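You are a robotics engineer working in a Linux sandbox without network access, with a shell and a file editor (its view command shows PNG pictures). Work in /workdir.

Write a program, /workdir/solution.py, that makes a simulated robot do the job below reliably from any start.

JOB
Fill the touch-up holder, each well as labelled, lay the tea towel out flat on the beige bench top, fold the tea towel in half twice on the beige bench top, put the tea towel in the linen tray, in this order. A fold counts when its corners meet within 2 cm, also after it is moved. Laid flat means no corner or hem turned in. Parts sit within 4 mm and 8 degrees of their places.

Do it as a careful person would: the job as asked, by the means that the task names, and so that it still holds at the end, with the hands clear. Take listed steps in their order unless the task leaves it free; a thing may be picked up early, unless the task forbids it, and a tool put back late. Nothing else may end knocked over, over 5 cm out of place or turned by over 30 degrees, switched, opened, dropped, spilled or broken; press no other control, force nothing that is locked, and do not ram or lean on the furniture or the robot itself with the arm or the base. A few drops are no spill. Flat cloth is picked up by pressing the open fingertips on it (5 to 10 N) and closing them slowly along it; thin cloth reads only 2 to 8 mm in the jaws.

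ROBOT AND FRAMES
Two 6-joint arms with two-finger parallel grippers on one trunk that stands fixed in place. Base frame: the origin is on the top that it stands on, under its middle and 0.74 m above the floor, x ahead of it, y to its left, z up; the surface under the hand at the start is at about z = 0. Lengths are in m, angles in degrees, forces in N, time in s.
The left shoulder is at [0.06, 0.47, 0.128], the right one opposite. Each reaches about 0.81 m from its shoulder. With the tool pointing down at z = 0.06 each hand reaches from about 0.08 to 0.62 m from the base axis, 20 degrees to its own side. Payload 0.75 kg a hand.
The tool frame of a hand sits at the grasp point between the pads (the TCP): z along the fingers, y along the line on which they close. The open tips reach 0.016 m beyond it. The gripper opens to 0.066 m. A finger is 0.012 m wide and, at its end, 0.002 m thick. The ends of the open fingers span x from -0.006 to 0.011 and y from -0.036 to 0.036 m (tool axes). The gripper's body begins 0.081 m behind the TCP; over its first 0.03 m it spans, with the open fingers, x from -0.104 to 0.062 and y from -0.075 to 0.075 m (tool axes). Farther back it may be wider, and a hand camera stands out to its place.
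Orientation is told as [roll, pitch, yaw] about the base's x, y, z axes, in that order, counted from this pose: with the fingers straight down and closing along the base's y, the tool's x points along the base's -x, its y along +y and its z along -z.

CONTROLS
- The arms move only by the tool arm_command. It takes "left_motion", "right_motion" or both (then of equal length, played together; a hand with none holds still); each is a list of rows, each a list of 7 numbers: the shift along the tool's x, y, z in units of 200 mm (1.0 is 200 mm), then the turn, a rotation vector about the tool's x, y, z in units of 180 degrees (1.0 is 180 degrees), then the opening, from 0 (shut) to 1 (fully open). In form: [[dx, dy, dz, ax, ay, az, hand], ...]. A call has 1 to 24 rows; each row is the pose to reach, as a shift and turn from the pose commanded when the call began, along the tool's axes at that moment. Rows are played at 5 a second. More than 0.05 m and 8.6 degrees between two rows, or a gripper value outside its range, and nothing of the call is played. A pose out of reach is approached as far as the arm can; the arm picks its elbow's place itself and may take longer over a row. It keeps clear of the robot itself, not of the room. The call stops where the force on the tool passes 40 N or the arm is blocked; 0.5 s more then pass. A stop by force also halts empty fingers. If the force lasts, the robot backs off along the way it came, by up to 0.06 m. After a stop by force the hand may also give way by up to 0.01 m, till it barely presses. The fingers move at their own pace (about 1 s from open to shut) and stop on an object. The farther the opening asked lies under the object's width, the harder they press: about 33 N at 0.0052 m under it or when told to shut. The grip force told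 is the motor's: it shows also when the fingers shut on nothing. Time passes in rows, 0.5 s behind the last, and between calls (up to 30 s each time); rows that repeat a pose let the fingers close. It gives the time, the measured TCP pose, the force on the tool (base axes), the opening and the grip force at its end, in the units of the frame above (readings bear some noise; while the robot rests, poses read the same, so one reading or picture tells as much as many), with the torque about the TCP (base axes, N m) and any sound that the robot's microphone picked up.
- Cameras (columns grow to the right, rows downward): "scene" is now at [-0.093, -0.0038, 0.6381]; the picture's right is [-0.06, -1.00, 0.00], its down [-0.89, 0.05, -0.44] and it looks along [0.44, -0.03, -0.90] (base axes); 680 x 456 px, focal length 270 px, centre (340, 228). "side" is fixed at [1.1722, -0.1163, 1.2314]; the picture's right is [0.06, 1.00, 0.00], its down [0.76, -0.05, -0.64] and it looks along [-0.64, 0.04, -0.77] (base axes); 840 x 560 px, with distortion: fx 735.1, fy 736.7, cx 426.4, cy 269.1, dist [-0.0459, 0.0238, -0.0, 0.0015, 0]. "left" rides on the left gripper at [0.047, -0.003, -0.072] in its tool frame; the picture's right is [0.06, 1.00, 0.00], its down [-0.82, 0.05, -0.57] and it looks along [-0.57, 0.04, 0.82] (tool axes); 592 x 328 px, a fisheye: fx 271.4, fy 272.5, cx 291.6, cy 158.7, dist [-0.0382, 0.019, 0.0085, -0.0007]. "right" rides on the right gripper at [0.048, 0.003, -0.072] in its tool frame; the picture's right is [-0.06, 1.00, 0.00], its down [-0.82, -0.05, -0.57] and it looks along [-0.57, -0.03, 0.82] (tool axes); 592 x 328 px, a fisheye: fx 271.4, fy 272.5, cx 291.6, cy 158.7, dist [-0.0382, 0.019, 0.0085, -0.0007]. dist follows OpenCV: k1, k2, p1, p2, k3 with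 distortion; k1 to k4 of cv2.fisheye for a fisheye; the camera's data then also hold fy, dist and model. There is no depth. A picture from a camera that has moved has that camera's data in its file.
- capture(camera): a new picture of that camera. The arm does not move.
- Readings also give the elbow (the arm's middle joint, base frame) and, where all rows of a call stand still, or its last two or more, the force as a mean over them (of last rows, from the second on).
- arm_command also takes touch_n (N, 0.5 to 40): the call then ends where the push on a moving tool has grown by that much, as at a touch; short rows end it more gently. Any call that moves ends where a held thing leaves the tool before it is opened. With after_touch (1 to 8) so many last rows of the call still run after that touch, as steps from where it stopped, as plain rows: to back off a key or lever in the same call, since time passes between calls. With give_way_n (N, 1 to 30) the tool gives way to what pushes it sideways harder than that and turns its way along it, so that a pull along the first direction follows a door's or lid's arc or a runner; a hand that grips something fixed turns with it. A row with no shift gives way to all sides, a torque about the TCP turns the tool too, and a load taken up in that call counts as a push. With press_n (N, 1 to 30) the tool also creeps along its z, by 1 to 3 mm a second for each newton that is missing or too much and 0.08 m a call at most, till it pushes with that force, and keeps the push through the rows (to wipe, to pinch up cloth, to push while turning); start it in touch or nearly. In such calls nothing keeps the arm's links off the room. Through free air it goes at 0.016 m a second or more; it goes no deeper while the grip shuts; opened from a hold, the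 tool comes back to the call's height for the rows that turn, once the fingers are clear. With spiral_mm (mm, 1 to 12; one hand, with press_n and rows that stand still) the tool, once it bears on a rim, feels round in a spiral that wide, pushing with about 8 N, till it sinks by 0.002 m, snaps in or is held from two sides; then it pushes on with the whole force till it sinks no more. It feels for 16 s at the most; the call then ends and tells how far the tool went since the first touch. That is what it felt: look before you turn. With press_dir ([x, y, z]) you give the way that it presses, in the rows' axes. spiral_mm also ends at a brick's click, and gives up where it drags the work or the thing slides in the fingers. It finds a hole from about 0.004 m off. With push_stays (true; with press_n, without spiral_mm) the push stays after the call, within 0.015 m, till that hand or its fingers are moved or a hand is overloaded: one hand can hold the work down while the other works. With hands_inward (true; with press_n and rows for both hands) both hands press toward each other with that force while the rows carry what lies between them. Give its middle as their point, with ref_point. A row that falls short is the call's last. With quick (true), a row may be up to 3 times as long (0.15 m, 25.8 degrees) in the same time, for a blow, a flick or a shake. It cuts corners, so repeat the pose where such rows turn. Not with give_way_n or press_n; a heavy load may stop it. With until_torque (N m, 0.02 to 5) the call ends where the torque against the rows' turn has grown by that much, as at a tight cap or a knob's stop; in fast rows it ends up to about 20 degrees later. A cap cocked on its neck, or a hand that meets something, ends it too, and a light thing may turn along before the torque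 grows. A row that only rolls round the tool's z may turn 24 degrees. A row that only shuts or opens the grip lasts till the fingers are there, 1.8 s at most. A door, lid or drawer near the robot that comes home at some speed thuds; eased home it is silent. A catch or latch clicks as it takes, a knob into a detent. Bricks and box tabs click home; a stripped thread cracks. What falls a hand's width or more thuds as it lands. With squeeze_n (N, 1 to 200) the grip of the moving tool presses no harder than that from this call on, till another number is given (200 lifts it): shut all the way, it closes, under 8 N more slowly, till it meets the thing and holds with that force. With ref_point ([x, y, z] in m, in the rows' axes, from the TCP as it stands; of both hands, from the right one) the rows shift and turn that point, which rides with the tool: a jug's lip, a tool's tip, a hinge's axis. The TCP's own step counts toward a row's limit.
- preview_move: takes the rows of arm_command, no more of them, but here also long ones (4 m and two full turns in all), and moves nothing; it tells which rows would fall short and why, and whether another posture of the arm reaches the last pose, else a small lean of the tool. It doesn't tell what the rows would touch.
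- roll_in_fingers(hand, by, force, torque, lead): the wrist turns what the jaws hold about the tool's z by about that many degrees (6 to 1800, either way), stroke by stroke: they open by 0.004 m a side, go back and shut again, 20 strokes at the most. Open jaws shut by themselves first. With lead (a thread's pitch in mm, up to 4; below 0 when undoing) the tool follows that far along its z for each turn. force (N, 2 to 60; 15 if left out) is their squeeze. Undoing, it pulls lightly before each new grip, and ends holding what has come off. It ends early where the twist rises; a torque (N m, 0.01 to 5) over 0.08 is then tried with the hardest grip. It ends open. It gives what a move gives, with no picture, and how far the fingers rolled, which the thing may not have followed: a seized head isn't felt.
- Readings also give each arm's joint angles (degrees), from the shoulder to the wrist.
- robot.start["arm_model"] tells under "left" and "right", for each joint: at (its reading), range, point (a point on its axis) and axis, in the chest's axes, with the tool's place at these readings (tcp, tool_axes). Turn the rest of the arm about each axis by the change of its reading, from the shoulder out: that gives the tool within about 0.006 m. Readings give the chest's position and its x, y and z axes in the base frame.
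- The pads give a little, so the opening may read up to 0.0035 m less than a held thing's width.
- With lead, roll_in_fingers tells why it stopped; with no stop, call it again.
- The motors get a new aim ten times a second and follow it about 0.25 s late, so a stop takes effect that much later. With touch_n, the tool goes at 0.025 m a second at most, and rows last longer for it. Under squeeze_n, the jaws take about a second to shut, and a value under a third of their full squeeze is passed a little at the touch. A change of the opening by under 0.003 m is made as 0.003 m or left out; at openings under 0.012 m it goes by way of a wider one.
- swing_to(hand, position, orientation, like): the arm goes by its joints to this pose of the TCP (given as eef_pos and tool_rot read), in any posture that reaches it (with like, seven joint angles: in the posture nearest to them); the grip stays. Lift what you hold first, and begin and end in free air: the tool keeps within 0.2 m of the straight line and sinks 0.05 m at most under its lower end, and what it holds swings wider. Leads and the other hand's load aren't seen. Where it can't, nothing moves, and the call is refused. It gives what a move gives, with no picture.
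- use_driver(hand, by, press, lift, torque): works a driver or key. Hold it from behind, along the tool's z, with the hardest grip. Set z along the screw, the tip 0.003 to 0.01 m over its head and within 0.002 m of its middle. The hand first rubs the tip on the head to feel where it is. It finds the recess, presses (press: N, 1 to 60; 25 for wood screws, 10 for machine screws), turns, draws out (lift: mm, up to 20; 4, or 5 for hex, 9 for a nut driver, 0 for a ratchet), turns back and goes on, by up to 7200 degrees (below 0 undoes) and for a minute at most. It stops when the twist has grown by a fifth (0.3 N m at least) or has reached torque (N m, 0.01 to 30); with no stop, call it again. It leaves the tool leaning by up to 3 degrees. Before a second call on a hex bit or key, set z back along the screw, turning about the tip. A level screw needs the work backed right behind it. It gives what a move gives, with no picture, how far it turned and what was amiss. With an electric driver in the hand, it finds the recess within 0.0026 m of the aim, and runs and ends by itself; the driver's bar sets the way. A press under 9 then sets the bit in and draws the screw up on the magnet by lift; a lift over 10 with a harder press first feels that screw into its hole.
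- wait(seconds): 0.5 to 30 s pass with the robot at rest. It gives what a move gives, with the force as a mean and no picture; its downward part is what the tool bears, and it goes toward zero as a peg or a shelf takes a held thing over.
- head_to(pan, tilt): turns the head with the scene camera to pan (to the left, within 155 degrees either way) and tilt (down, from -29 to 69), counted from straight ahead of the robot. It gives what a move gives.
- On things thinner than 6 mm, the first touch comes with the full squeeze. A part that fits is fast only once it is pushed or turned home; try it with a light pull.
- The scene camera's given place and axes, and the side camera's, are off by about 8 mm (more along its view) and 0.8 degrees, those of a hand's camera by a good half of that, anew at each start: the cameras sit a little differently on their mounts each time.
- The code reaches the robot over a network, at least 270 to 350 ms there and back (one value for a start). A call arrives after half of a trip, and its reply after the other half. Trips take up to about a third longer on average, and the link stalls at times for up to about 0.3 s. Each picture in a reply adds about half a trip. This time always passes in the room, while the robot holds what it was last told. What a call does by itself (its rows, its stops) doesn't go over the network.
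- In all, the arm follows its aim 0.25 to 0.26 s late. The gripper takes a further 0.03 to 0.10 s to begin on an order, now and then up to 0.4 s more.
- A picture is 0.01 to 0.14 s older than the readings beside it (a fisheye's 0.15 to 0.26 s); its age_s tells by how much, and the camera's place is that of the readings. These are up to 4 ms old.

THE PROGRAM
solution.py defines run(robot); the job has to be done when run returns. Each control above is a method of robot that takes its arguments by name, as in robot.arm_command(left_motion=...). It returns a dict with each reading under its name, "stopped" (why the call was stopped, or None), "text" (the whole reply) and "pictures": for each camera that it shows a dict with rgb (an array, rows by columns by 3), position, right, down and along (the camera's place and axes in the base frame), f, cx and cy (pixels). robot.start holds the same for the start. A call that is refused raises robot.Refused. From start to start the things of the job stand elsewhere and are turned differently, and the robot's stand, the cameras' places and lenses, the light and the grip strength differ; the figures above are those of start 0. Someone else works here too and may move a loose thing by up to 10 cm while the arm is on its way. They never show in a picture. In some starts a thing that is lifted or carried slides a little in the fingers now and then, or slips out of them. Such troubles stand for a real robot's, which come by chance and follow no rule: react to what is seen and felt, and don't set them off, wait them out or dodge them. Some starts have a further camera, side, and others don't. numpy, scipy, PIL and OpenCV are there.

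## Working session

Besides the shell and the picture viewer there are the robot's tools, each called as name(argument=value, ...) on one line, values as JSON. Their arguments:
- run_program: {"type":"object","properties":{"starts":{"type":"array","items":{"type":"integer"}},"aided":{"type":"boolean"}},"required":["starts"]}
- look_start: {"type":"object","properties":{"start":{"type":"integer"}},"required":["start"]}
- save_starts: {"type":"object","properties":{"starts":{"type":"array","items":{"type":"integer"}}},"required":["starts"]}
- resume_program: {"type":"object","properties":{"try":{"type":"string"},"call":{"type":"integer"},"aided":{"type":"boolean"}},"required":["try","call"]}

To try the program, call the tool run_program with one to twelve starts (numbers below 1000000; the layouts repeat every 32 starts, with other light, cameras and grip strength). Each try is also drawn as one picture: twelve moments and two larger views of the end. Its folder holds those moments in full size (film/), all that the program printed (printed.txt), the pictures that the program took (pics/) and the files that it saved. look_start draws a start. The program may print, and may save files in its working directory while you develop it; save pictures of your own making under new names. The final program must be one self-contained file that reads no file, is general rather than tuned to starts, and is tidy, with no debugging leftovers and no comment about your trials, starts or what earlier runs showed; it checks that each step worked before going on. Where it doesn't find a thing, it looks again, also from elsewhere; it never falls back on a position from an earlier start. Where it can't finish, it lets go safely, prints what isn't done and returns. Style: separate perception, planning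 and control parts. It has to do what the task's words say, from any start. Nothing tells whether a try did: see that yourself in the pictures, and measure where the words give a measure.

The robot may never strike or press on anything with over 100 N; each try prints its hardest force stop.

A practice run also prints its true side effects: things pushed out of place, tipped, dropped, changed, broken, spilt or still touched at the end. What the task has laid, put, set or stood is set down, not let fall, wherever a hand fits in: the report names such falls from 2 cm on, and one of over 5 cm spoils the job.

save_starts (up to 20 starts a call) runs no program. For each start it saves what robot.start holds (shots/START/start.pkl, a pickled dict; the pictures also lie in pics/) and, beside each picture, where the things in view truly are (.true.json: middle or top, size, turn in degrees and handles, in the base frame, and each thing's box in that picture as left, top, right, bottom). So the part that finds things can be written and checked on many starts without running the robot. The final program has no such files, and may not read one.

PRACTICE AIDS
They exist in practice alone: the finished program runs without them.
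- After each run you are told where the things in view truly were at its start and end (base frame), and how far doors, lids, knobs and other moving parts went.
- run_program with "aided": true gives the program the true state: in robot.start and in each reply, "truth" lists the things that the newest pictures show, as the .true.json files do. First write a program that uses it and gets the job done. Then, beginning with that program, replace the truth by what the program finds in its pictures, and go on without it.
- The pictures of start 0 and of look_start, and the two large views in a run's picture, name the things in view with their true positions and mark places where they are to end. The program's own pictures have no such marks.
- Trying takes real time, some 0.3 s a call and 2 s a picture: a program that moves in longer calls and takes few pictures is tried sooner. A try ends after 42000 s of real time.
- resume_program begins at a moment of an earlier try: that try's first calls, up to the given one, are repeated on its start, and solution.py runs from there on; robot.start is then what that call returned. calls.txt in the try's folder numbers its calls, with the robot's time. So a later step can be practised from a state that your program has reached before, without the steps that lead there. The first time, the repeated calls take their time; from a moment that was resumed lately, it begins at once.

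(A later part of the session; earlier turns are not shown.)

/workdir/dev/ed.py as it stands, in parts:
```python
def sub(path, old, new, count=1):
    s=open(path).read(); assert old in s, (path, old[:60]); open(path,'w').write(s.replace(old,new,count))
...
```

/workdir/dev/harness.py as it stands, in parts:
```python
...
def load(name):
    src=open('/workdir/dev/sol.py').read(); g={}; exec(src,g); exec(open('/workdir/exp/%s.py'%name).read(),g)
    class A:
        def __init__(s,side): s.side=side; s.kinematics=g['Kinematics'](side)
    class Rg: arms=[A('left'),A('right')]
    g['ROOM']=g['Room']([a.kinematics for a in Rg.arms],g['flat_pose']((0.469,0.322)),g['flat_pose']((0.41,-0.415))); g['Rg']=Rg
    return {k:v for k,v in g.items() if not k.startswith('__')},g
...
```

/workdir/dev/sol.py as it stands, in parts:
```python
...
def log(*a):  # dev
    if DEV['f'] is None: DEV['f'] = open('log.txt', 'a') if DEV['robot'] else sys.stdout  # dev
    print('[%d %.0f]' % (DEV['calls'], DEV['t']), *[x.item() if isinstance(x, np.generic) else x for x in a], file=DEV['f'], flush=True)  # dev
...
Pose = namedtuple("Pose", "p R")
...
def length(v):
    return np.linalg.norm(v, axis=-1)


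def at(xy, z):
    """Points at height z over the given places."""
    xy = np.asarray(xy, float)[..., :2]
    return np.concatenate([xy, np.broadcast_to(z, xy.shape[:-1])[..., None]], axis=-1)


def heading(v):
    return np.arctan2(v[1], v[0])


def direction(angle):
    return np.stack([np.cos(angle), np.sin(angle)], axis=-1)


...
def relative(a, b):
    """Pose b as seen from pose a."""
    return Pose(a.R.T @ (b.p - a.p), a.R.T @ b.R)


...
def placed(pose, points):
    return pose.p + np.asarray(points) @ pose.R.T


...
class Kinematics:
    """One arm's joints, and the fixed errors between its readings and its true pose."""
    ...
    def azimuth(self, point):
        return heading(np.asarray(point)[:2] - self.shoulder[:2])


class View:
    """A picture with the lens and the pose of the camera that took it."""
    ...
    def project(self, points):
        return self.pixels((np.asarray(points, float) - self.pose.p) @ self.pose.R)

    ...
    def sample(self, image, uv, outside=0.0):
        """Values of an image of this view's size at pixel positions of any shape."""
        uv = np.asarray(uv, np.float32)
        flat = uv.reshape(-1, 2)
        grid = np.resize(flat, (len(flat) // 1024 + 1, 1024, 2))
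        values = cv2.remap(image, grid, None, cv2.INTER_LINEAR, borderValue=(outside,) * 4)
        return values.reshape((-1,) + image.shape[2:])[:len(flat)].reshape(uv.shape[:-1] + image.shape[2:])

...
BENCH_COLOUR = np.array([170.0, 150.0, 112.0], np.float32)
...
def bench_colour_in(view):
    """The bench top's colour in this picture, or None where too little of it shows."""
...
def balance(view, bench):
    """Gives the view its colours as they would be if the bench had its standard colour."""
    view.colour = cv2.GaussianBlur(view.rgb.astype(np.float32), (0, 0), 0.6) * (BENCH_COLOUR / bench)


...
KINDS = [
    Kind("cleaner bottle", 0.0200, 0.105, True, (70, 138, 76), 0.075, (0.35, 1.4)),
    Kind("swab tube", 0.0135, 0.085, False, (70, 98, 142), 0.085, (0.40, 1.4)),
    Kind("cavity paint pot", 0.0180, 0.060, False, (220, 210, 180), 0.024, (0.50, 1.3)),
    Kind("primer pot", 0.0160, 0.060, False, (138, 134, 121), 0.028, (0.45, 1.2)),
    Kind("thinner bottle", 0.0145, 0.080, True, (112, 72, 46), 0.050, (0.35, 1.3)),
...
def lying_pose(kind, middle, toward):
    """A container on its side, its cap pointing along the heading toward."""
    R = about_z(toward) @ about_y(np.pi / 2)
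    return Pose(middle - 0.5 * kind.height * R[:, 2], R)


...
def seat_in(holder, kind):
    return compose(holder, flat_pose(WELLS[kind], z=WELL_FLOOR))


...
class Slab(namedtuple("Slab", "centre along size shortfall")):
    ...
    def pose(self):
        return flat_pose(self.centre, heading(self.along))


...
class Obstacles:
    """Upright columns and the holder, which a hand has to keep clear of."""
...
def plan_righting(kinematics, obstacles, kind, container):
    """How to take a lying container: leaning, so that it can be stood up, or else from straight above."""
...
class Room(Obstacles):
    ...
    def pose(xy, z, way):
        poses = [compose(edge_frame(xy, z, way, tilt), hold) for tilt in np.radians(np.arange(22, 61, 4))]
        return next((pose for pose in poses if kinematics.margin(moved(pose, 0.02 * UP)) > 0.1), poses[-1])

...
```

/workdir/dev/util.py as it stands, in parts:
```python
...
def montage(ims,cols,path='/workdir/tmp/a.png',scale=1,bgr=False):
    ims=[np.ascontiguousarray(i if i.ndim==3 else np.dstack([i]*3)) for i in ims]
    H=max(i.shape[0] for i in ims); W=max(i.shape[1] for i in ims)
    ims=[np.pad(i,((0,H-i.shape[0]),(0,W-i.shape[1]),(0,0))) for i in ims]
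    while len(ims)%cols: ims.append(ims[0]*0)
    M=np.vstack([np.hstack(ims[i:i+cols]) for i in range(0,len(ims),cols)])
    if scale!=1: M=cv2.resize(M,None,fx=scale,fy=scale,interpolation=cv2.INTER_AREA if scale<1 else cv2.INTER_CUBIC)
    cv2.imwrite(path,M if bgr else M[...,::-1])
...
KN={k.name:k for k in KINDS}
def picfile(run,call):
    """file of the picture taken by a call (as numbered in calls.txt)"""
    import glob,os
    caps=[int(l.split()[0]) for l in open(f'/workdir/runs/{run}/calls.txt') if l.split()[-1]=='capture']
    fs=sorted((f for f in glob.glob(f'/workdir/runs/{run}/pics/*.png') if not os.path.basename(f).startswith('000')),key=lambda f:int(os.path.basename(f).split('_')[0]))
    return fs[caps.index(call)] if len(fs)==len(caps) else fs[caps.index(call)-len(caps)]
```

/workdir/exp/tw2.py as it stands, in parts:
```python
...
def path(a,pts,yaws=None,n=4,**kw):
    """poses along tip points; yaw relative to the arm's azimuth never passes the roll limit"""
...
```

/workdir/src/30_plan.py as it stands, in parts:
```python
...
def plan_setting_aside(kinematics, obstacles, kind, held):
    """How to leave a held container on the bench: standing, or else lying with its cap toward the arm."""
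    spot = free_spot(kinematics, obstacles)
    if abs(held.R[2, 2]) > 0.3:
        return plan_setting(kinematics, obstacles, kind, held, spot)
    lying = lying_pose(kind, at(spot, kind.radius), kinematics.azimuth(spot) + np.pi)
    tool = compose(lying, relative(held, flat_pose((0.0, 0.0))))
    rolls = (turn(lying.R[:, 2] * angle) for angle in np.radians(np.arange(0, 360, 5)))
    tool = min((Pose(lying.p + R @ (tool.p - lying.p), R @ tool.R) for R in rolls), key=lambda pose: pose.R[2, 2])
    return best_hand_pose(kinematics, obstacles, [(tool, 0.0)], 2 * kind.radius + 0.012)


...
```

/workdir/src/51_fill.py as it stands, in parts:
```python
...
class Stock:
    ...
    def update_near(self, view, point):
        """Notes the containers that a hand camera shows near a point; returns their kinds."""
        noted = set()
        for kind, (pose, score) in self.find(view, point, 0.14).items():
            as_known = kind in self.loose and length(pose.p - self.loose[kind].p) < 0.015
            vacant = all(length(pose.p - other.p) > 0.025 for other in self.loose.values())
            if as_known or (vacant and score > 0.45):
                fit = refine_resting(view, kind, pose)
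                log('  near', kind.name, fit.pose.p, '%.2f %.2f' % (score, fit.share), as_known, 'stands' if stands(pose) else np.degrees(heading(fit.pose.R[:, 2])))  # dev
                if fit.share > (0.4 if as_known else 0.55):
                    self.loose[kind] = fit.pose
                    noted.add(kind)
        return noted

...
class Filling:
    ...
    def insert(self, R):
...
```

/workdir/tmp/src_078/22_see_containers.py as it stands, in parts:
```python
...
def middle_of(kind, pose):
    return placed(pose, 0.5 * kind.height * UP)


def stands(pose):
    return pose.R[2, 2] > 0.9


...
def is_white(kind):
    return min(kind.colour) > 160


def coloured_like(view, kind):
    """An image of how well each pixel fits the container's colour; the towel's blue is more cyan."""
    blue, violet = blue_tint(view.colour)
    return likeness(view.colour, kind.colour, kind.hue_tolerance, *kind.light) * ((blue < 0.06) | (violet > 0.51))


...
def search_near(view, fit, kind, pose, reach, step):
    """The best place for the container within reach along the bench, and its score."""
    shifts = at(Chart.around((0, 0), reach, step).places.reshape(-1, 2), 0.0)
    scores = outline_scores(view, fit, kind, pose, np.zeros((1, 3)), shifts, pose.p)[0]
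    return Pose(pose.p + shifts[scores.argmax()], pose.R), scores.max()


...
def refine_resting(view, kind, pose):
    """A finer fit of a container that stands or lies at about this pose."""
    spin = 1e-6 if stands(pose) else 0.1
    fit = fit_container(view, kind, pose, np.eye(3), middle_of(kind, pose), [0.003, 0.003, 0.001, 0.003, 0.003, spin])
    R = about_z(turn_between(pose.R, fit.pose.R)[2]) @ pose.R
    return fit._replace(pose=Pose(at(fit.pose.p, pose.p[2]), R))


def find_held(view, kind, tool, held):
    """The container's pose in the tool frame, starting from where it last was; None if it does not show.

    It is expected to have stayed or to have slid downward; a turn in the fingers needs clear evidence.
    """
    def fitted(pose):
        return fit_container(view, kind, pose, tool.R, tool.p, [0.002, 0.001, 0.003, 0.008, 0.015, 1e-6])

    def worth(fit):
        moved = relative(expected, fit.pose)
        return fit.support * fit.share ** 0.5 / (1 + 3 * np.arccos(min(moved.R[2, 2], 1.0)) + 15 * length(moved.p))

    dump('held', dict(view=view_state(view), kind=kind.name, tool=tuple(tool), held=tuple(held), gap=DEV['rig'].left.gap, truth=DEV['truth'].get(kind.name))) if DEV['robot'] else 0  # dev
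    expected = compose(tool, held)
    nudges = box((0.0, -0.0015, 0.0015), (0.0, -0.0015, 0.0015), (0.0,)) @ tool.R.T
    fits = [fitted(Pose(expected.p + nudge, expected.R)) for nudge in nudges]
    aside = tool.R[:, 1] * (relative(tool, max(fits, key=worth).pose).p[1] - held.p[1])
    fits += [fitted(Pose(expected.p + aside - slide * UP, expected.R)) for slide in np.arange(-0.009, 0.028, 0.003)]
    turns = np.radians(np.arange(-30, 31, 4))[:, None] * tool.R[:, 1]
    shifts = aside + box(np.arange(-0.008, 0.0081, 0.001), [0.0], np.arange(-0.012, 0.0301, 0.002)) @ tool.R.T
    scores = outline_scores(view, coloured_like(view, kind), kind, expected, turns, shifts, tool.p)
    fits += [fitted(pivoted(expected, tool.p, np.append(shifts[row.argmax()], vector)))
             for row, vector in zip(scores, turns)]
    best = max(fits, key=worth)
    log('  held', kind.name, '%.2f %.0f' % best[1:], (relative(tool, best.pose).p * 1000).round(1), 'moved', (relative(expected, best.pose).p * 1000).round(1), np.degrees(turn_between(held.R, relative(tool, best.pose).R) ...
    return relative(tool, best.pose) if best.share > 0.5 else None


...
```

```bash
cd /workdir; grep -v 'holder fit\|  line\|holder search\|  over\|at grasp' runs/083_start41/log.txt | cut -c1-210 | sed 's/stopped in row.*force on the tool.*/touch/' | head -120
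```

```text
[14 210] survey thinner bottle [0.2273 0.4145 0.    ] 0.69 stands
[14 210] survey primer pot [ 0.3013 -0.0165  0.    ] 0.62 stands
[14 210] survey cavity paint pot [0.3999 0.3396 0.05  ] 0.59 -36.000000000000014
[14 210] survey swab tube [0.0761 0.3372 0.    ] 0.57 stands
[14 210] survey cleaner bottle [0.148  0.0861 0.    ] 0.55 stands
[14 210] survey brush tube [0.2337 0.1979 0.    ] 0.30 stands
[16 215]   near thinner bottle [0.2295 0.4136 0.    ] 0.77 0.91 True stands
[20 222]   near thinner bottle [0.2305 0.4147 0.    ] 0.81 0.61 True stands
[20 222]   near brush tube [0.2621 0.2049 0.0115] 0.75 0.96 False 72.83268316267313
[23 231]   near cavity paint pot [0.4041 0.3419 0.05  ] 0.76 0.79 True -47.04888147554663
[23 231] TAKE cavity paint pot [0.4103 0.3354 0.052 ] clearance 0.012 [  0.   0. 133.]
[31 243]   held cavity paint pot 0.68 17 [-6.1  0.7  1.5] moved [ 0.4 -0.7  2.2] [ 0.   0.4 -0. ]
[34 253]    stopped: touch
[36 256] TROUBLE the cavity paint pot has to be taken anew {'name': 'cavity paint pot', 'centre': [0.338, 0.459, 0.018], 'size': [0.036, 0.036, 0.06], 'yaw': 87.0, 'tilt': 90, 'foot_top_z': [-0.003, 0.039]}
[39 259] survey thinner bottle [0.2273 0.4145 0.    ] 0.69 stands
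[39 259] survey brush tube [0.2576 0.2038 0.0115] 0.63 72.0
[39 259] survey primer pot [ 0.3013 -0.0165  0.    ] 0.60 stands
[39 259] survey cavity paint pot [0.3766 0.4621 0.018 ] 0.57 180.0
[39 259] survey cleaner bottle [0.148  0.0861 0.    ] 0.55 stands
[39 259] survey swab tube [0.0761 0.3382 0.    ] 0.55 stands
[42 270]   near primer pot [ 0.3015 -0.0125  0.    ] 0.83 0.79 True stands
[42 270] TAKE primer pot [ 0.3003 -0.0153  0.047 ] clearance 0.093 [  -0.   -0. -113.]
[52 284]   held primer pot 0.81 35 [ 1.9  0.  45.2] moved [-0.1 -0.2  0.7] [-0.1  0.  -0. ]
[54 289]   held primer pot 0.87 35 [ 2.1  0.1 45. ] moved [0.2 0.2 0.2] [-0.   0.1  0. ]
[56 291]   held primer pot 0.89 38 [ 2.1 -0.  45.3] moved [-0.2 -0.  -0.4] [0.  0.3 0. ]
[59 299]   down [  0.2  -0.7 -24.2] [ 1.5 -0.2  1. ]
[62 302]   seated 0.78 0.47
[64 306]   near cavity paint pot [0.3733 0.457  0.018 ] 0.74 0.95 True 176.3833225401218
[64 306] TAKE cavity paint pot [0.3463 0.4587 0.02  ] clearance 0.016 [ 0.  0. -4.]
[72 316]   held cavity paint pot 0.78 31 [-26.7   0.2   1.8] moved [-0.5 -0.2  0.5] [-0.  -0.2  0. ]
[75 323]    stopped: touch
[77 326] TROUBLE the cavity paint pot has to be taken anew {'name': 'cavity paint pot', 'centre': [0.337, 0.461, 0.018], 'size': [0.036, 0.036, 0.06], 'yaw': 87.0, 'tilt': 90, 'foot_top_z': [-0.004, 0.04]}
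[80 329] survey thinner bottle [0.2273 0.4145 0.    ] 0.69 stands
[80 329] survey brush tube [0.2576 0.2038 0.0115] 0.63 72.0
[80 329] survey cavity paint pot [0.3756 0.4641 0.018 ] 0.57 180.0
[80 329] survey cleaner bottle [0.148  0.0861 0.    ] 0.55 stands
[80 329] survey swab tube [0.0771 0.3382 0.    ] 0.54 stands
[82 335]   near thinner bottle [0.2294 0.414  0.    ] 0.76 0.88 True stands
[82 335] TAKE thinner bottle [0.2322 0.413  0.047 ] clearance 0.019 [  0.   0. -18.]
[90 346]   held thinner bottle 0.92 38 [ 3.5  0.2 44. ] moved [-0.2  0.3  1.6] [ 0.1  0.1 -0. ]
[92 350]   held thinner bottle 0.96 38 [ 3.7  0.3 44. ] moved [-0.2  0.2  0. ] [-0.1  0.2 -0. ]
[94 353]   held thinner bottle 0.93 38 [ 3.7  0.3 44. ] moved [-0. -0. -0.] [0. 0. 0.]
[95 356]    stopped: touch
[95 356]   down [ -1.    1.4 -24.8] [0.7 0.1 1.1]
[98 360]   seated 0.68 0.33
[101 366]   near brush tube [0.2622 0.2045 0.0115] 0.75 0.94 True 72.96595463934105
[101 366] TAKE brush tube [0.2819 0.2689 0.0182] clearance 0.016 [-25.  34.  70.]
[109 378]   held brush tube 0.79 30 [48.2 -0.4 47.2] moved [-0.3 -0.4 -0.1] [ 0.2  0.3 -0. ]
[112 388]    stopped: touch
[114 392] TROUBLE the brush tube has to be taken anew {'name': 'brush tube', 'centre': [0.215, 0.218, 0.043], 'size': [0.023, 0.023, 0.085], 'yaw': -10.0, 'tilt': 0, 'foot_top_z': [0.0, 0.085]}
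[117 396] survey brush tube [0.2172 0.2177 0.    ] 0.75 stands
[117 396] survey cavity paint pot [0.3756 0.4641 0.018 ] 0.57 180.0
[117 396] survey cleaner bottle [0.148  0.0861 0.    ] 0.55 stands
[117 396] survey swab tube [0.0761 0.3372 0.    ] 0.54 stands
[119 402]   near brush tube [0.2204 0.2192 0.    ] 0.72 0.83 True stands
[119 402] TAKE brush tube [0.222  0.2167 0.065 ] clearance 0.067 [  0.   0. -57.]
[127 414]   held brush tube 0.93 30 [ 4.3 -0.1 62.4] moved [-0.2  0.1  0.8] [ 0.1  0.2 -0. ]
[129 418]   held brush tube 0.94 31 [ 4.6 -0.1 62.3] moved [-0.2  0.3  0.1] [-0.1  0.2  0. ]
[131 421]   held brush tube 0.94 31 [ 4.8 -0.1 62.6] moved [-0.1  0.2 -0.3] [-0.   0.4 -0. ]
[135 430]    stopped: touch
[135 430]   down [-0.8  0.2 -0.9] [-4.   2.3 -1.4]
[139 435]   held brush tube 0.83 31 [ 4.8 -0.2 62.6] moved [-0.1 -0.1  0. ] [0.1 0.  0. ]
[141 441]    stopped: touch
[141 441]   down [  0.    0.1 -25.4] [-2.5  0.3 -0.1]
[144 444]   seated 0.65 0.41
[147 449]   near swab tube [0.0807 0.3354 0.    ] 0.74 0.75 True stands
[147 449] TAKE swab tube [0.0812 0.3324 0.0645] clearance 0.013 [  7.   8. -81.]
[155 460]   held swab tube 0.86 32 [-7.9  0.2 62.2] moved [0.2 0.5 1. ] [0.  0.3 0. ]
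[157 464]   held swab tube 0.90 34 [-7.5  0.3 62.1] moved [0.  0.4 0.2] [-0.   0.3 -0. ]
[159 467]   held swab tube 0.86 32 [-7.5  0.1 62.6] moved [-0.2  0.1 -0.5] [0.2 0.3 0. ]
[161 473]    stopped: touch
[161 473]   down [ -1.2   1.1 -25.7] [-2.4  0.8 -2. ]
[164 476]   seated 0.73 0.53
[167 481]   near cleaner bottle [0.1518 0.0886 0.    ] 0.68 0.88 True stands
[167 481] TAKE cleaner bottle [0.1525 0.0857 0.063 ] clearance 0.061 [  0.   0. -76.]
[176 493]   held cleaner bottle 0.83 46 [ 0.4  0.3 59.8] moved [ 0.5 -0.8  0.9] [-0.1 -0.2 -0. ]
[178 497]   held cleaner bottle 0.83 46 [ 0.9  0.2 59.7] moved [-0.2  0.5  0.1] [ 0.   0.3 -0. ]
[180 500]   held cleaner bottle 0.87 46 [ 0.9  0.1 59.8] moved [-0.1 -0.  -0. ] [0.  0.1 0. ]
[183 507]    stopped: touch
[183 507]   down [-2.5  1.4 -5. ] [-0.3  1.2 -3.6]
[184 509]   on down [ -0.1  -0.4 -19.5] [-1.1  1.7  3.5]
[185 510]    stopped: touch
[185 510]   on down [ -0.6  -0.2 -24.8] [-2.3  1.7 -2. ]
[188 514]   seated 0.66 0.28
[191 518]   near cavity paint pot [0.372  0.4596 0.018 ] 0.74 0.90 True 177.1363301366986
[191 518] TAKE cavity paint pot [0.345 0.461 0.02 ] clearance 0.016 [ 0.  0. -3.]
[199 529]   held cavity paint pot 0.83 30 [-27.1   0.1  -0.3] moved [-1.1 -0.1 -0.2] [-0.  -0.2 -0. ]
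[202 536]    stopped: touch
[204 539] TROUBLE the cavity paint pot has to be taken anew {'name': 'cavity paint pot', 'centre': [0.213, 0.215, 0.018], 'size': [0.036, 0.036, 0.06], 'yaw': 32.0, 'tilt': 90, 'foot_top_z': [-0.001, 0.037]}
[207 543] survey cavity paint pot [0.2023 0.2407 0.018 ] 0.70 -59.99999999999999
[209 549]   near cavity paint pot [0.2345 0.1916 0.018 ] 0.75 0.91 False 122.82058759919325
[211 552]   near cavity paint pot [0.2027 0.2414 0.018 ] 0.77 0.94 False -58.08618660728097
[213 556]   near cavity paint pot [0.2034 0.2407 0.018 ] 0.75 0.92 True -58.244400196022
[213 556] TAKE cavity paint pot [0.2278 0.2014 0.0182] clearance 0.016 [ 20.  36. -56.]
[221 567]   held cavity paint pot 0.77 22 [36.4  0.1 26.7] moved [-1.7  0.1  0.2] [ 0.1 -0.1 -0. ]
[224 576]    stopped: touch
[226 580] TROUBLE the cavity paint pot has to be taken anew {'name': 'cavity paint pot', 'centre': [0.215, 0.216, 0.03], 'size': [0.036, 0.036, 0.06], 'yaw': -3.0, 'tilt': 180, 'foot_top_z': [0.0, 0.06]}
[229 584] survey cavity paint pot [0.2205 0.2179 0.    ] 0.63 stands
[231 590]   near cavity paint pot [0.2212 0.2177 0.    ] 0.72 0.96 True stands
[231 590] TAKE cavity paint pot [0.2228 0.2152 0.0475] clearance 0.107 [ -5.  -9. -57.]
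[239 600]   held cavity paint pot 0.84 29 [10.7  0.1 44.1] moved [ 0.2 -0.1  0.8] [-0.3  0.2  0. ]
[241 604]   held cavity paint pot 0.82 29 [11.   0.1 43.7] moved [-0.2  0.3  0.3] [ 0.1  0.  -0. ]
[243 607]   held cavity paint pot 0.94 30 [11.1  0.1 43.5] moved [-0.1  0.1  0.2] [-0.1 -0.1  0. ]
[245 613]    stopped: touch
[245 613]   down [ -0.    0.5 -25.2] [-0.1  0.1  1.5]
[248 616]   seated 0.66 0.50
[250 620] FILLED
```

```bash
cd /workdir; cat > dev/t81.py <<'E'
from util import *
ims=[cv2.imread(picfile('083_start41',118+c))[:230,150:450] for c in (23,64,191,209,211,213,101,20)]
montage(ims,4,bgr=True)
cal=pickle.load(open('/workdir/runs/082_start41/d0041_cal.pkl','rb'))
holder=Pose(*cal['holder'])
arms=[Kinematics('left'),Kinematics('right')]; kin=arms[0]
for k in KINDS:
  obs=Obstacles(arms,holder,{q:seat_in(holder,q) for q in KINDS if q is not k})
  out=[]
  for spot in ([0.34,0.46],[0.22,0.22],[0.28,0.3]):
    for flip in (np.pi,0,np.pi/2):
        c=lying_pose(k,at(spot,k.radius),kin.azimuth(spot)+flip)
        g=plan_righting(kin,obs,k,c)
        out.append('%2.0f/%.3f'%(np.degrees(np.arccos(-g.pose.R[2,2])),g.cost))
  print(k.name[:8],out)
E
cd dev; python3 t81.py
```

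```text
cleaner  [' 0/0.015', '40/0.001', '50/0.000', ' 0/0.015', '40/0.001', '50/0.000', ' 0/0.015', '30/0.001', '30/0.002']
swab tub [' 0/0.015', '40/0.001', '50/0.000', ' 0/0.015', '40/0.001', '50/0.000', ' 0/0.015', ' 0/0.015', '30/0.005']
cavity p [' 0/0.015', '40/0.001', '50/0.000', ' 0/0.015', '40/0.001', '50/0.000', ' 0/0.015', ' 0/0.015', '50/0.000']
primer p [' 0/0.015', '40/0.001', '50/0.000', ' 0/0.015', '40/0.001', '50/0.000', ' 0/0.015', ' 0/0.015', '30/0.007']
thinner  [' 0/0.015', '40/0.001', '50/0.000', ' 0/0.015', '40/0.001', '50/0.000', ' 0/0.015', ' 0/0.015', '30/0.002']
polish j [' 0/0.015', '40/0.001', '50/0.000', ' 0/0.015', '40/0.001', '50/0.000', ' 0/0.015', ' 0/0.015', '30/0.005']
grease p [' 0/0.015', '40/0.001', '50/0.000', ' 0/0.015', '40/0.001', '50/0.000', ' 0/0.015', ' 0/0.015', '30/0.005']
brush tu [' 0/0.015', '40/0.001', '40/0.001', ' 0/0.015', '40/0.001', '30/0.001', ' 0/0.015', ' 0/0.015', '30/0.008']
sanding  [' 0/0.015', '40/0.001', '50/0.000', ' 0/0.015', '40/0.001', '50/0.000', ' 0/0.015', ' 0/0.015', '30/0.006']
```

View /workdir/tmp/a.png

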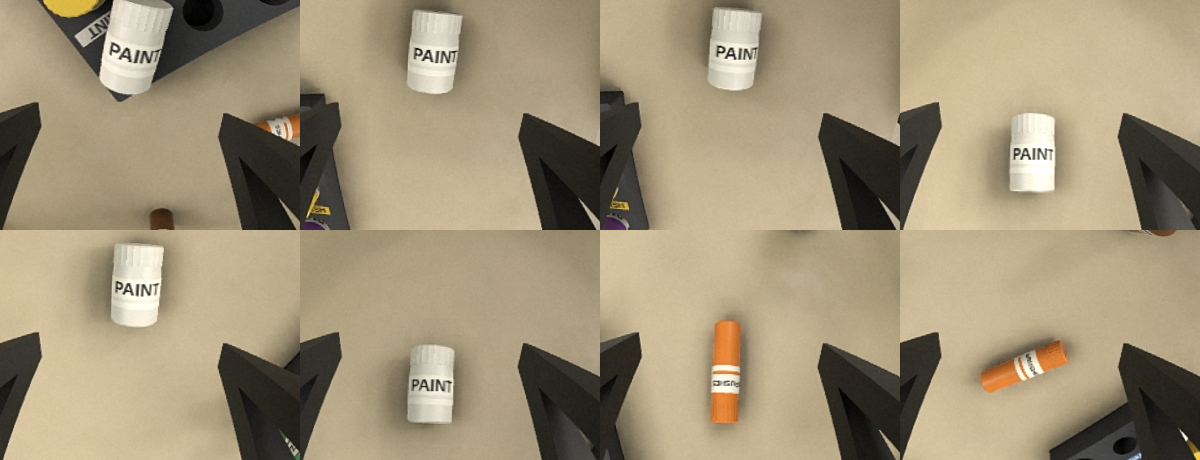

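```bash
cd /workdir; python3 - <<'E'
import sys; sys.path.insert(0,'dev')
from ed import *
P='/workdir/src/30_plan.py'; F='/workdir/src/51_fill.py'; C='/workdir/src/22_see_containers.py'
sub(P,'standing, or else lying with its cap toward the arm."""','standing, or else lying crosswise to the arm."""')
sub(P,"kinematics.azimuth(spot) + np.pi)\n    tool","kinematics.azimuth(spot) + np.pi / 2)\n    tool")
sub(C,'def find_held(','''def ribbing(view, kind, pose):
    """How ribbed a lying container looks where its cap should be."""
    round_it = heading(relative(pose, view.pose).p) + np.radians(np.arange(-50, 51))
    points = np.array([at(kind.radius * direction(round_it), kind.height - z) for z in np.arange(0.004, 0.012, 0.001)])
    light = view.sample(view.colour, view.project(placed(pose, points))).mean(axis=(0, 2))
    return np.median(np.abs(ndimage.gaussian_filter1d(light, 3.0, order=2)))


def right_way_round(view, kind, pose):
    """The pose of a container; one that lies and is as white as its band is told end from end by its cap."""
    if stands(pose) or not is_white(kind):
        return pose
    reverse = lying_pose(kind, middle_of(kind, pose), heading(-pose.R[:, 2]))
    log('  ribs', ribbing(view, kind, pose), ribbing(view, kind, reverse))  # dev
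    return max(pose, reverse, key=lambda each: ribbing(view, kind, each))


def find_held(''')
sub(F,'''            as_known = kind in self.loose and length(pose.p - self.loose[kind].p) < 0.015
''','''            as_known = kind in self.loose and length(middle_of(kind, pose) - middle_of(kind, self.loose[kind])) < 0.015
''')
sub(F,"self.loose[kind] = fit.pose\n","self.loose[kind] = right_way_round(view, kind, fit.pose)\n")
E
python3 build.py lib; cat > dev/t82.py <<'E'
from util import *
cal=pickle.load(open('/workdir/runs/082_start41/d0041_cal.pkl','rb'))
k=KN['cavity paint pot']
for c,mid,toward in ((23,(0.424,0.32,0.05),-47),(64,(0.343,0.459,0.018),176),(191,(0.342,0.461,0.018),177),(209,(0.218,0.216,0.018),122),(211,(0.218,0.216,0.018),122),(213,(0.218,0.216,0.018),122)):
    f=picfile('083_start41',118+c); d=json.load(open(f[:-3]+'json')); d['rgb']=cv2.imread(f)[...,::-1]
    v=View(d); b=bench_colour_in(v); balance(v,BENCH_COLOUR if b is None else b)
    best=max((search_near(v,coloured_like(v,k),k,lying_pose(k,np.array(mid),np.radians(toward+dt)),0.03,0.002) for dt in (-6,-3,0,3,6)),key=lambda x:x[1])
    fit=refine_resting(v,k,best[0]); print(c,best[1],fit.share,end=' '); right_way_round(v,k,fit.pose)
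E
cd dev; python3 t82.py
```

```text
built lib 3109 lines
23 0.8922606786092122 0.7746478873239436 [0 0]   ribs 0.17218059301376343 0.0412798747420311
64 0.8702468872070312 0.9368421052631579 [0 0]   ribs 0.1549036204814911 0.03811851516366005
191 0.8813081785689952 0.845360824742268 [0 0]   ribs 0.16735075414180756 0.03338838741183281
209 0.7694052303538603 0.6310679611650486 [0 0]   ribs 0.09544840455055237 0.02817724645137787
211 0.881121756016523 0.925531914893617 [0 0]   ribs 0.12877702713012695 0.03245260566473007
213 0.7608015221285532 0.5922330097087378 [0 0]   ribs 0.17875900864601135 0.05075586214661598
```

```bash
cd /workdir; cat dev/t73.py; cat dev/tl.py; grep -h 'LOWEST\|catch miss\|CAUGHT\|MISSED' runs/082_start{32,33,34,36}/log.txt | cut -c1-190
```

```text
from t72 import *
import sol
prev=None; ims=[]
for n,v,d in drapes('078*'):
    run='/workdir/runs/078_start'+n.split()[0]
    rows,cols=np.indices(v.blocked.shape); v.blocked=(np.hypot(cols-v.centre[0],rows-v.centre[1])>0.48*592).astype(np.uint8)
    left=v.pose.R[1,2]<0
    Rm=np.array([[0.06 if left else -0.06,1,0],[-0.82,0.05 if left else -0.05,-0.57],[-0.57,0.04 if left else -0.03,0.82]]).T
    tool=Pose(v.pose.p-v.pose.R@Rm.T@CAMERA_PLACE,v.pose.R@Rm.T); block(v,[placed(tool,p) for p in finger_parts(0.066)],10)
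    DEV['truth']={'tea towel':{'own_corners':d['truth']}}
    dr=Drape(v,d['top']); low=d['truth'][d['truth'][:,2].argmin()]
    if not len(dr.rays): print(n,'none',low); continue
    if prev and length(prev[0].top-dr.top)<0.002 and length((prev[0].eye-dr.eye)[:2])>0.07 and abs(prev[0].eye[2]-dr.eye[2])<0.03 and int(n[-4:])-prev[2]==2:
        p,miss=lowest_point(prev[0],dr); print(n,'err',((p-low)*1000).round(),'miss %.0f'%(miss*1000),'moved',((low-prev[1])*1000).round(),'over eye %.0f %.0f'%((low[2]-prev[0].eye[2])*1000,(low[2]-dr.eye[2])*1000),'from axis',((low-dr.top)*1000).round())
        if length(p-low)>0.012:
            for x in (prev[0],dr): im=cv2.resize(x.im,(350,194)); cv2.putText(im,n,(3,14),0,0.5,(255,255,0),1); ims.append(im)
    prev=(dr,low,int(n[-4:]))
montage(ims,4)
import sys,re,glob
for d in sorted(glob.glob('/workdir/runs/'+sys.argv[1])):
    out=[]
    for l in open(d+'/log.txt'):
        m=re.match(r'\[(\d+) (\d+)\] +(.*)',l)
        if not m: continue
        c,t,s=m.groups()
        if s.startswith('FILLED'): out.append('F@'+t)
        elif s.startswith('STEP'): out.append('\n   [%s %s] f%s open %s:'%(c,t,s.split()[2],(re.findall(r'open ([\d.]+)',s)+['?'])[0]))
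        elif s.startswith('TAKE') and 'Pinch' in s: out.append('%s%s%.1f'%('T' if 'press=6' in s or '7.5' in s or '0.044' in s else 'E',s.split()[1][0],float(re.search(r'\) gap ([\d.e-]+)',s)[1])*1000))
        elif s.startswith('CAUGHT'): out.append('C'+re.search(r'span ([\d.]+)',s)[1][1:])
        elif s.startswith('MISSED'): out.append('miss')
        elif s.startswith('TROUBLE'): out.append('!'+s[8:50])
        elif s.startswith('down TRUE') or s=='down': out.append('diag')
        elif s.startswith('hems'): out.append('H'+','.join(re.findall(r'\(-?[\d.]+, (-?1),',s)))
        elif s.startswith('laid'): out.append('laid')
        elif s.startswith('short'): out.append(re.sub(r'[ .]+',' ',s[6:]).replace(' angles ',''))
        elif s.startswith('smoothed'): out.append('smooth')
        elif s.startswith('SHUT'): out.append(s)
        elif s.startswith(('strip','packet')): out.append(s.split()[0]+' '+re.search(r'01 .* 13 \d+',s)[0] if 'TRUE' in s else s)
        elif s.startswith(('DONE','CRASH')): out.append(s+'@'+t)
    print(d.split('/')[-1],' '.join(out))
[242 404]   LOWEST [ 0.2547 -0.0398  0.3143] miss 1 top [ 0.2331 -0.0968  0.6627] true [2. 2. 2.] heights [0.554 0.629 0.383 0.316]
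[247 411]    catch miss [4. 2. 1.]
[250 415]   CAUGHT left 0.0019 span 0.341 corner in tool [7. 1. 4.] holder [114.  38. 292. 347.]
[266 440]   MISSED
[278 454]   MISSED
[285 463]   LOWEST [0.1805 0.0618 0.1734] miss 3 top [0.2377 0.0959 0.6655] true [ 11. -11.  -3.] heights [0.279 0.17  0.422 0.668]
[290 470]    catch miss [-1.  0.  2.]
[293 474]   CAUGHT right 0.0011 span 0.463 corner in tool [ 23.  -7. -24.] holder [392. 487. 246.  22.]
[324 547]   LOWEST [0.2222 0.0251 0.2164] miss 1 top [0.2344 0.0954 0.6616] true [ 1.  3. -2.] heights [0.323 0.214 0.426 0.699]
[329 554]    catch miss [0. 1. 2.]
[332 558]   CAUGHT right 0.0015 span 0.438 corner in tool [13. -4. -8.] holder [347. 452. 246.  31.]
[341 577]   LOWEST [ 0.2359 -0.0518  0.1993] miss 1 top [ 0.2323 -0.1085  0.6702] true [ 0. -7.  2.] heights [0.442 0.675 0.29  0.201]
[346 584]    catch miss [-1.  1.  1.]
[349 587]   CAUGHT left 0.0019 span 0.452 corner in tool [-1.  1. -2.] holder [234.  25. 383. 450.]
[414 731]   LOWEST [ 0.1695 -0.0908  0.2389] miss 18 top [ 0.2307 -0.1002  0.6663] true [ 6. 18. -1.] heights [0.483 0.648 0.349 0.238]
[416 734]   LOWEST [ 0.1761 -0.0825  0.255 ] miss 15 top [ 0.2307 -0.1002  0.6663] true [ -1.   9. -17.] heights [0.484 0.648 0.35  0.238]
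[418 736]   LOWEST [ 0.1721 -0.0828  0.2405] miss 15 top [ 0.2307 -0.1002  0.6663] true [ 3. 10. -3.] heights [0.483 0.648 0.35  0.238]
[419 736]   MISSED
[426 746]   LOWEST [ 0.1731 -0.0584  0.2394] miss 2 top [ 0.2308 -0.0966  0.668 ] true [1. 2. 1.] heights [0.47  0.655 0.335 0.24 ]
[431 753]    catch miss [-0.  0.  2.]
[434 756]   CAUGHT left 0.0019 span 0.406 corner in tool [27.  6. -1.] holder [201.  25. 335. 432.]
[450 783]   MISSED
[462 797]   MISSED
[474 811]   MISSED
[500 870]   LOWEST [0.197  0.0914 0.3142] miss 2 top [0.2318 0.0955 0.6627] true [ 1.  7. -0.] heights [0.352 0.314 0.589 0.636]
[505 877]    catch miss [ 8. -3.  2.]
[508 880]   CAUGHT right 0.0015 span 0.344 corner in tool [13. -3.  1.] holder [320. 356.  99.  60.]
[523 907]   LOWEST [ 0.2702 -0.1118  0.2115] miss 22 top [ 0.2339 -0.1026  0.6701] true [ 21.  30. -16.] heights [0.44  0.675 0.302 0.195]
[524 907]   MISSED
[529 914]   LOWEST [ 0.2018 -0.0871  0.1868] miss 8 top [ 0.2353 -0.0963  0.6664] true [ -7. -18.  -5.] heights [0.415 0.67  0.289 0.182]
[531 916]   LOWEST [ 0.1998 -0.0835  0.194 ] miss 7 top [ 0.2353 -0.0963  0.6664] true [ -6. -18. -12.] heights [0.415 0.67  0.289 0.182]
[536 924]    catch miss [-1.  1.  2.]
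[539 927]   CAUGHT left 0.0019 span 0.445 corner in tool [41.  6. 23.] holder [257.  20. 384. 486.]
[568 990]   LOWEST [ 0.1901 -0.1495  0.2289] miss 0 top [ 0.2314 -0.098   0.6654] true [ 8. 27. -4.] heights [0.439 0.655 0.334 0.225]
[573 997]    catch miss [-0.  1.  2.]
[577 1004]   MISSED
[584 1013]   LOWEST [ 0.1961 -0.1313  0.2361] miss 2 top [ 0.2302 -0.0963  0.6673] true [ 4.  6. -2.] heights [0.438 0.659 0.337 0.234]
[589 1020]    catch miss [-2.  1.  2.]
[592 1024]   CAUGHT left 0.0019 span 0.404 corner in tool [ -1.   2. -14.] holder [239.  30. 337. 402.]
[608 1050]   MISSED
[620 1064]   MISSED
[632 1079]   MISSED
[657 1138]   LOWEST [0.2246 0.1151 0.3574] miss 0 top [0.2316 0.0937 0.661 ] true [ 4.  2. -2.] heights [0.523 0.563 0.355 0.353]
[662 1146]    catch miss [ 6. -3.  4.]
[665 1162]   CAUGHT right 0.0019 span 0.296 corner in tool [ 20.  -2. -23.] holder [155. 119. 316. 288.]
[256 424]   LOWEST [ 0.2491 -0.0801  0.312 ] miss 1 top [ 0.2319 -0.0979  0.6656] true [ 8. -4.  0.] heights [0.54  0.641 0.393 0.312]
[261 432]    catch miss [3. 3. 3.]
[264 448]   CAUGHT left 0.001 span 0.334 corner in tool [ -6.   2. -24.] holder [137.  33. 291. 331.]
[290 510]   LOWEST [0.2864 0.1138 0.2765] miss 0 top [0.2303 0.0968 0.6665] true [ 5.  5. -5.] heights [0.272 0.345 0.656 0.617]
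[295 517]    catch miss [ 0. -1.  2.]
[298 520]   CAUGHT right 0.002 span 0.373 corner in tool [30. -3. -2.] holder [403. 334.  38.  74.]
[309 542]   LOWEST [ 0.3009 -0.097   0.2319] miss 4 top [ 0.2311 -0.1099  0.674 ] true [  2. -11.  -1.] heights [0.66  0.45  0.231 0.33 ]
[314 549]    catch miss [-0.  1.  2.]
[317 552]   CAUGHT left 0.0015 span 0.426 corner in tool [24.  3. -3.] holder [ 24. 230. 450. 351.]
[255 418]   MISSED
[262 428]   LOWEST [ 0.2466 -0.0635  0.344 ] miss 2 top [ 0.2298 -0.0991  0.6697] true [  0. -10.  -6.] heights [0.546 0.644 0.389 0.338]
[267 435]    catch miss [1. 1. 1.]
[270 438]   CAUGHT left 0.0018 span 0.302 corner in tool [24.  1. 20.] holder [124.  40. 285. 324.]
[285 463]   LOWEST [0.3019 0.0636 0.2127] miss 2 top [0.2369 0.0962 0.6623] true [ 3. -9. -5.] heights [0.287 0.208 0.454 0.649]
[290 470]    catch miss [-4. -2.  2.]
[293 473]   CAUGHT right 0.0018 span 0.437 corner in tool [ 29.  -1. -12.] holder [383. 467. 215.  19.]
[253 415]   LOWEST [ 0.2426 -0.0749  0.3339] miss 1 top [ 0.2305 -0.0952  0.6641] true [ 14.   8. -14.] heights [0.534 0.635 0.395 0.32 ]
[258 421]    catch miss [4. 2. 3.]
[261 424]   CAUGHT left 0.0015 span 0.320 corner in tool [ 28.   6. -11.] holder [135.  39. 283. 349.]
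[270 442]   LOWEST [0.2664 0.0383 0.2033] miss 0 top [0.2357 0.0975 0.6624] true [ 7. 10. -0.] heights [0.297 0.203 0.423 0.656]
[275 449]    catch miss [-3. -0.  1.]
[279 456]   MISSED
[284 462]   LOWEST [0.2701 0.037  0.2017] miss 2 top [0.2346 0.0998 0.6666] true [ 8. 11.  0.] heights [0.299 0.202 0.42  0.658]
[289 469]    catch miss [0. 0. 2.]
[292 472]   CAUGHT right 0.0109 span 0.441 corner in tool [24. -1.  3.] holder [368. 464. 251.  24.]
[406 714]   LOWEST [ 0.2999 -0.0663  0.2716] miss 9 top [ 0.2322 -0.0995  0.6639] true [  7.  -3. -23.] heights [0.468 0.643 0.32  0.249]
[411 718]   MISSED
[418 728]   LOWEST [ 0.3001 -0.0634  0.2598] miss 10 top [ 0.2303 -0.0977  0.668 ] true [  7.   4. -24.] heights [0.446 0.649 0.325 0.236]
[423 733]   MISSED
[430 742]   LOWEST [ 0.3102 -0.1385  0.2348] miss 0 top [ 0.2316 -0.0984  0.6687] true [  7.  21. -19.] heights [0.434 0.673 0.31  0.216]
[435 749]    catch miss [-2.  2.  3.]
[438 753]   CAUGHT left 0.0015 span 0.408 corner in tool [ 45.  -5. -40.] holder [239.  19. 362. 452.]
[454 780]   MISSED
[459 786]   LOWEST [0.2828 0.0359 0.2083] miss 1 top [0.2377 0.0937 0.6661] true [ 4. -4. -3.] heights [0.313 0.205 0.412 0.675]
[464 794]    catch miss [-1. -3.  1.]
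[467 801]   CAUGHT right 0.0047 span 0.431 corner in tool [ 18.  -2. -35.] holder [357. 456. 256.  46.]
[533 947]   LOWEST [ 0.1568 -0.1689  0.2202] miss 4 top [ 0.2339 -0.1007  0.6636] true [ 14.  25. -16.] heights [0.466 0.658 0.277 0.204]
[538 954]    catch miss [-1.  1.  2.]
[541 958]   CAUGHT left 0.0087 span 0.434 corner in tool [ 27.  12. -13.] holder [204.  61. 389. 458.]
[550 976]   LOWEST [0.2419 0.0215 0.1779] miss 0 top [0.2409 0.0902 0.6575] true [ 5. -1. -2.] heights [0.281 0.176 0.42  0.674]
[555 983]    catch miss [-1. -3.  2.]
[559 990]   MISSED
[564 996]   LOWEST [0.1876 0.0737 0.1693] miss 5 top [0.24   0.0896 0.6587] true [-7. 56. -2.] heights [0.273 0.167 0.417 0.668]
[569 1003]    catch miss [-4. -2.  3.]
[573 1010]   MISSED
[580 1018]   LOWEST [0.224  0.138  0.1544] miss 0 top [0.24   0.0904 0.659 ] true [ 4. 10. -2.] heights [0.249 0.152 0.407 0.658]
[585 1026]    catch miss [-0. -1.  2.]
[588 1029]   CAUGHT right 0.0019 span 0.474 corner in tool [35. -5. 19.] holder [414. 511. 259.  19.]
[619 1091]   LOWEST [ 0.2011 -0.1067  0.2416] miss 2 top [ 0.2273 -0.1036  0.6673] true [ 11.   9. -15.] heights [0.454 0.655 0.324 0.227]
[624 1098]    catch miss [-1.  2.  2.]
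[627 1102]   CAUGHT left 0.004 span 0.405 corner in tool [25.  4. -2.] holder [218.  30. 357. 430.]
[636 1120]   LOWEST [0.1737 0.1068 0.237 ] miss 3 top [0.2481 0.0943 0.6593] true [ 7. -9. -6.] heights [0.3   0.231 0.48  0.648]
[641 1127]    catch miss [-5. -1.  2.]
[644 1131]   CAUGHT right 0.0015 span 0.404 corner in tool [ 31. -10. -20.] holder [363. 431. 190.  16.]
[655 1152]   LOWEST [ 0.2672 -0.0818  0.2474] miss 2 top [ 0.2255 -0.1064  0.6725] true [  8.   5. -14.] heights [0.471 0.673 0.32  0.233]
[660 1159]    catch miss [-6.  2.  2.]
[664 1166]   MISSED
[671 1175]   LOWEST [ 0.2628 -0.0684  0.23  ] miss 1 top [ 0.2297 -0.0988  0.6694] true [  8.  11. -15.] heights [0.476 0.665 0.295 0.215]
[676 1182]    catch miss [-5.  3.  2.]
[680 1192]   MISSED
[685 1198]   LOWEST [ 0.2913 -0.1016  0.2027] miss 4 top [ 0.2307 -0.0978  0.668 ] true [  8.  11. -13.] heights [0.448 0.67  0.272 0.19 ]
[690 1206]    catch miss [-6.  2.  2.]
[693 1209]   CAUGHT left 0.004 span 0.434 corner in tool [ 41.  -1. -40.] holder [232.  42. 401. 478.]
```

```bash
cd /workdir; cat dev/t72.py | head -30; cat dev/mh.py; ls runs/082*/d*_drape.pkl | wc -l; python3 dev/mh.py 082_start36 5 280 0,328,0,592 drape && echo ok
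```

```text
import sys,glob,json,pickle; sys.path.insert(0,'/workdir/dev')
from sol import *
from util import montage
def view_of(st):
    v=View.__new__(View); v.__dict__.update(st); v.pose=Pose(*st['pose']); v.given=Pose(*st['given']); return v
def bench_of(run,cam):
    cs=[]
    for f in sorted(glob.glob(run+'/pics/*_%s.png'%cam))[2:9]:
        j=json.load(open(f[:-4]+'.json')); j['rgb']=cv2.imread(f)[...,::-1]; c=bench_colour_in(View(j))
        if c is not None: cs.append(c)
    return np.median(cs,axis=0)
def drapes(pat):
  for run in sorted(glob.glob('/workdir/runs/'+pat)):
    B={}
    for f in sorted(glob.glob(run+'/d*_drape.pkl')):
        d=pickle.load(open(f,'rb')); v=view_of(d['view']); cam='left' if v.pose.R[1,2]<0 else 'right'
        if cam not in B: B[cam]=bench_of(run,cam)
        balance(v,B[cam]); yield run.split('start')[-1]+' '+f[-14:-10],v,d
if __name__=='__main__':
    ims=[]
    for i,(n,v,d) in enumerate(drapes('078*')):
        if i%7!=2: continue
        b,vi=blue_tint(v.colour); im=np.clip(v.colour,0,255).astype(np.uint8); m=np.clip(np.stack([(b>0.04)*vi*255,128+b*600,(b>0.04)*255],-1),0,255).astype(np.uint8)
        cv2.putText(im,n,(3,14),0,0.5,(255,255,0),1); ims+=[cv2.resize(x,(350,194)) for x in (im,m)]
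    montage(ims,4)
import sys,glob,cv2,numpy as np
sys.path.insert(0,'/workdir/dev')
from util import montage
# usage: mh.py run,run cols cellwidth y0,y1,x0,x1 filters
W=int(sys.argv[3]); ims=[]; y0,y1,x0,x1=map(int,sys.argv[4].split(',')); fl=sys.argv[5:]
for run in sys.argv[1].split(','):
  for d in sorted(glob.glob('/workdir/runs/'+run+'*')):
    for f in sorted(glob.glob(d+'/v*.jpg')):
        n=f.split('/')[-1]
        if fl and not any(n[6:].startswith(k) for k in fl): continue
        im=cv2.imread(f)
        if 'side' in n: im=np.clip(im[y0:y1,x0:x1]*1.2,0,255).astype(np.uint8)
        s=W/im.shape[1]; im=cv2.resize(im,None,fx=s,fy=s,interpolation=cv2.INTER_AREA if s<1 else cv2.INTER_CUBIC)
        cv2.putText(im,d.split('start')[-1]+' '+n[1:-4],(3,14),0,0.4,(0,255,255),1); ims.append(im)
print(len(ims)); montage(ims,int(sys.argv[2]),bgr=True)
287
49
ok
```

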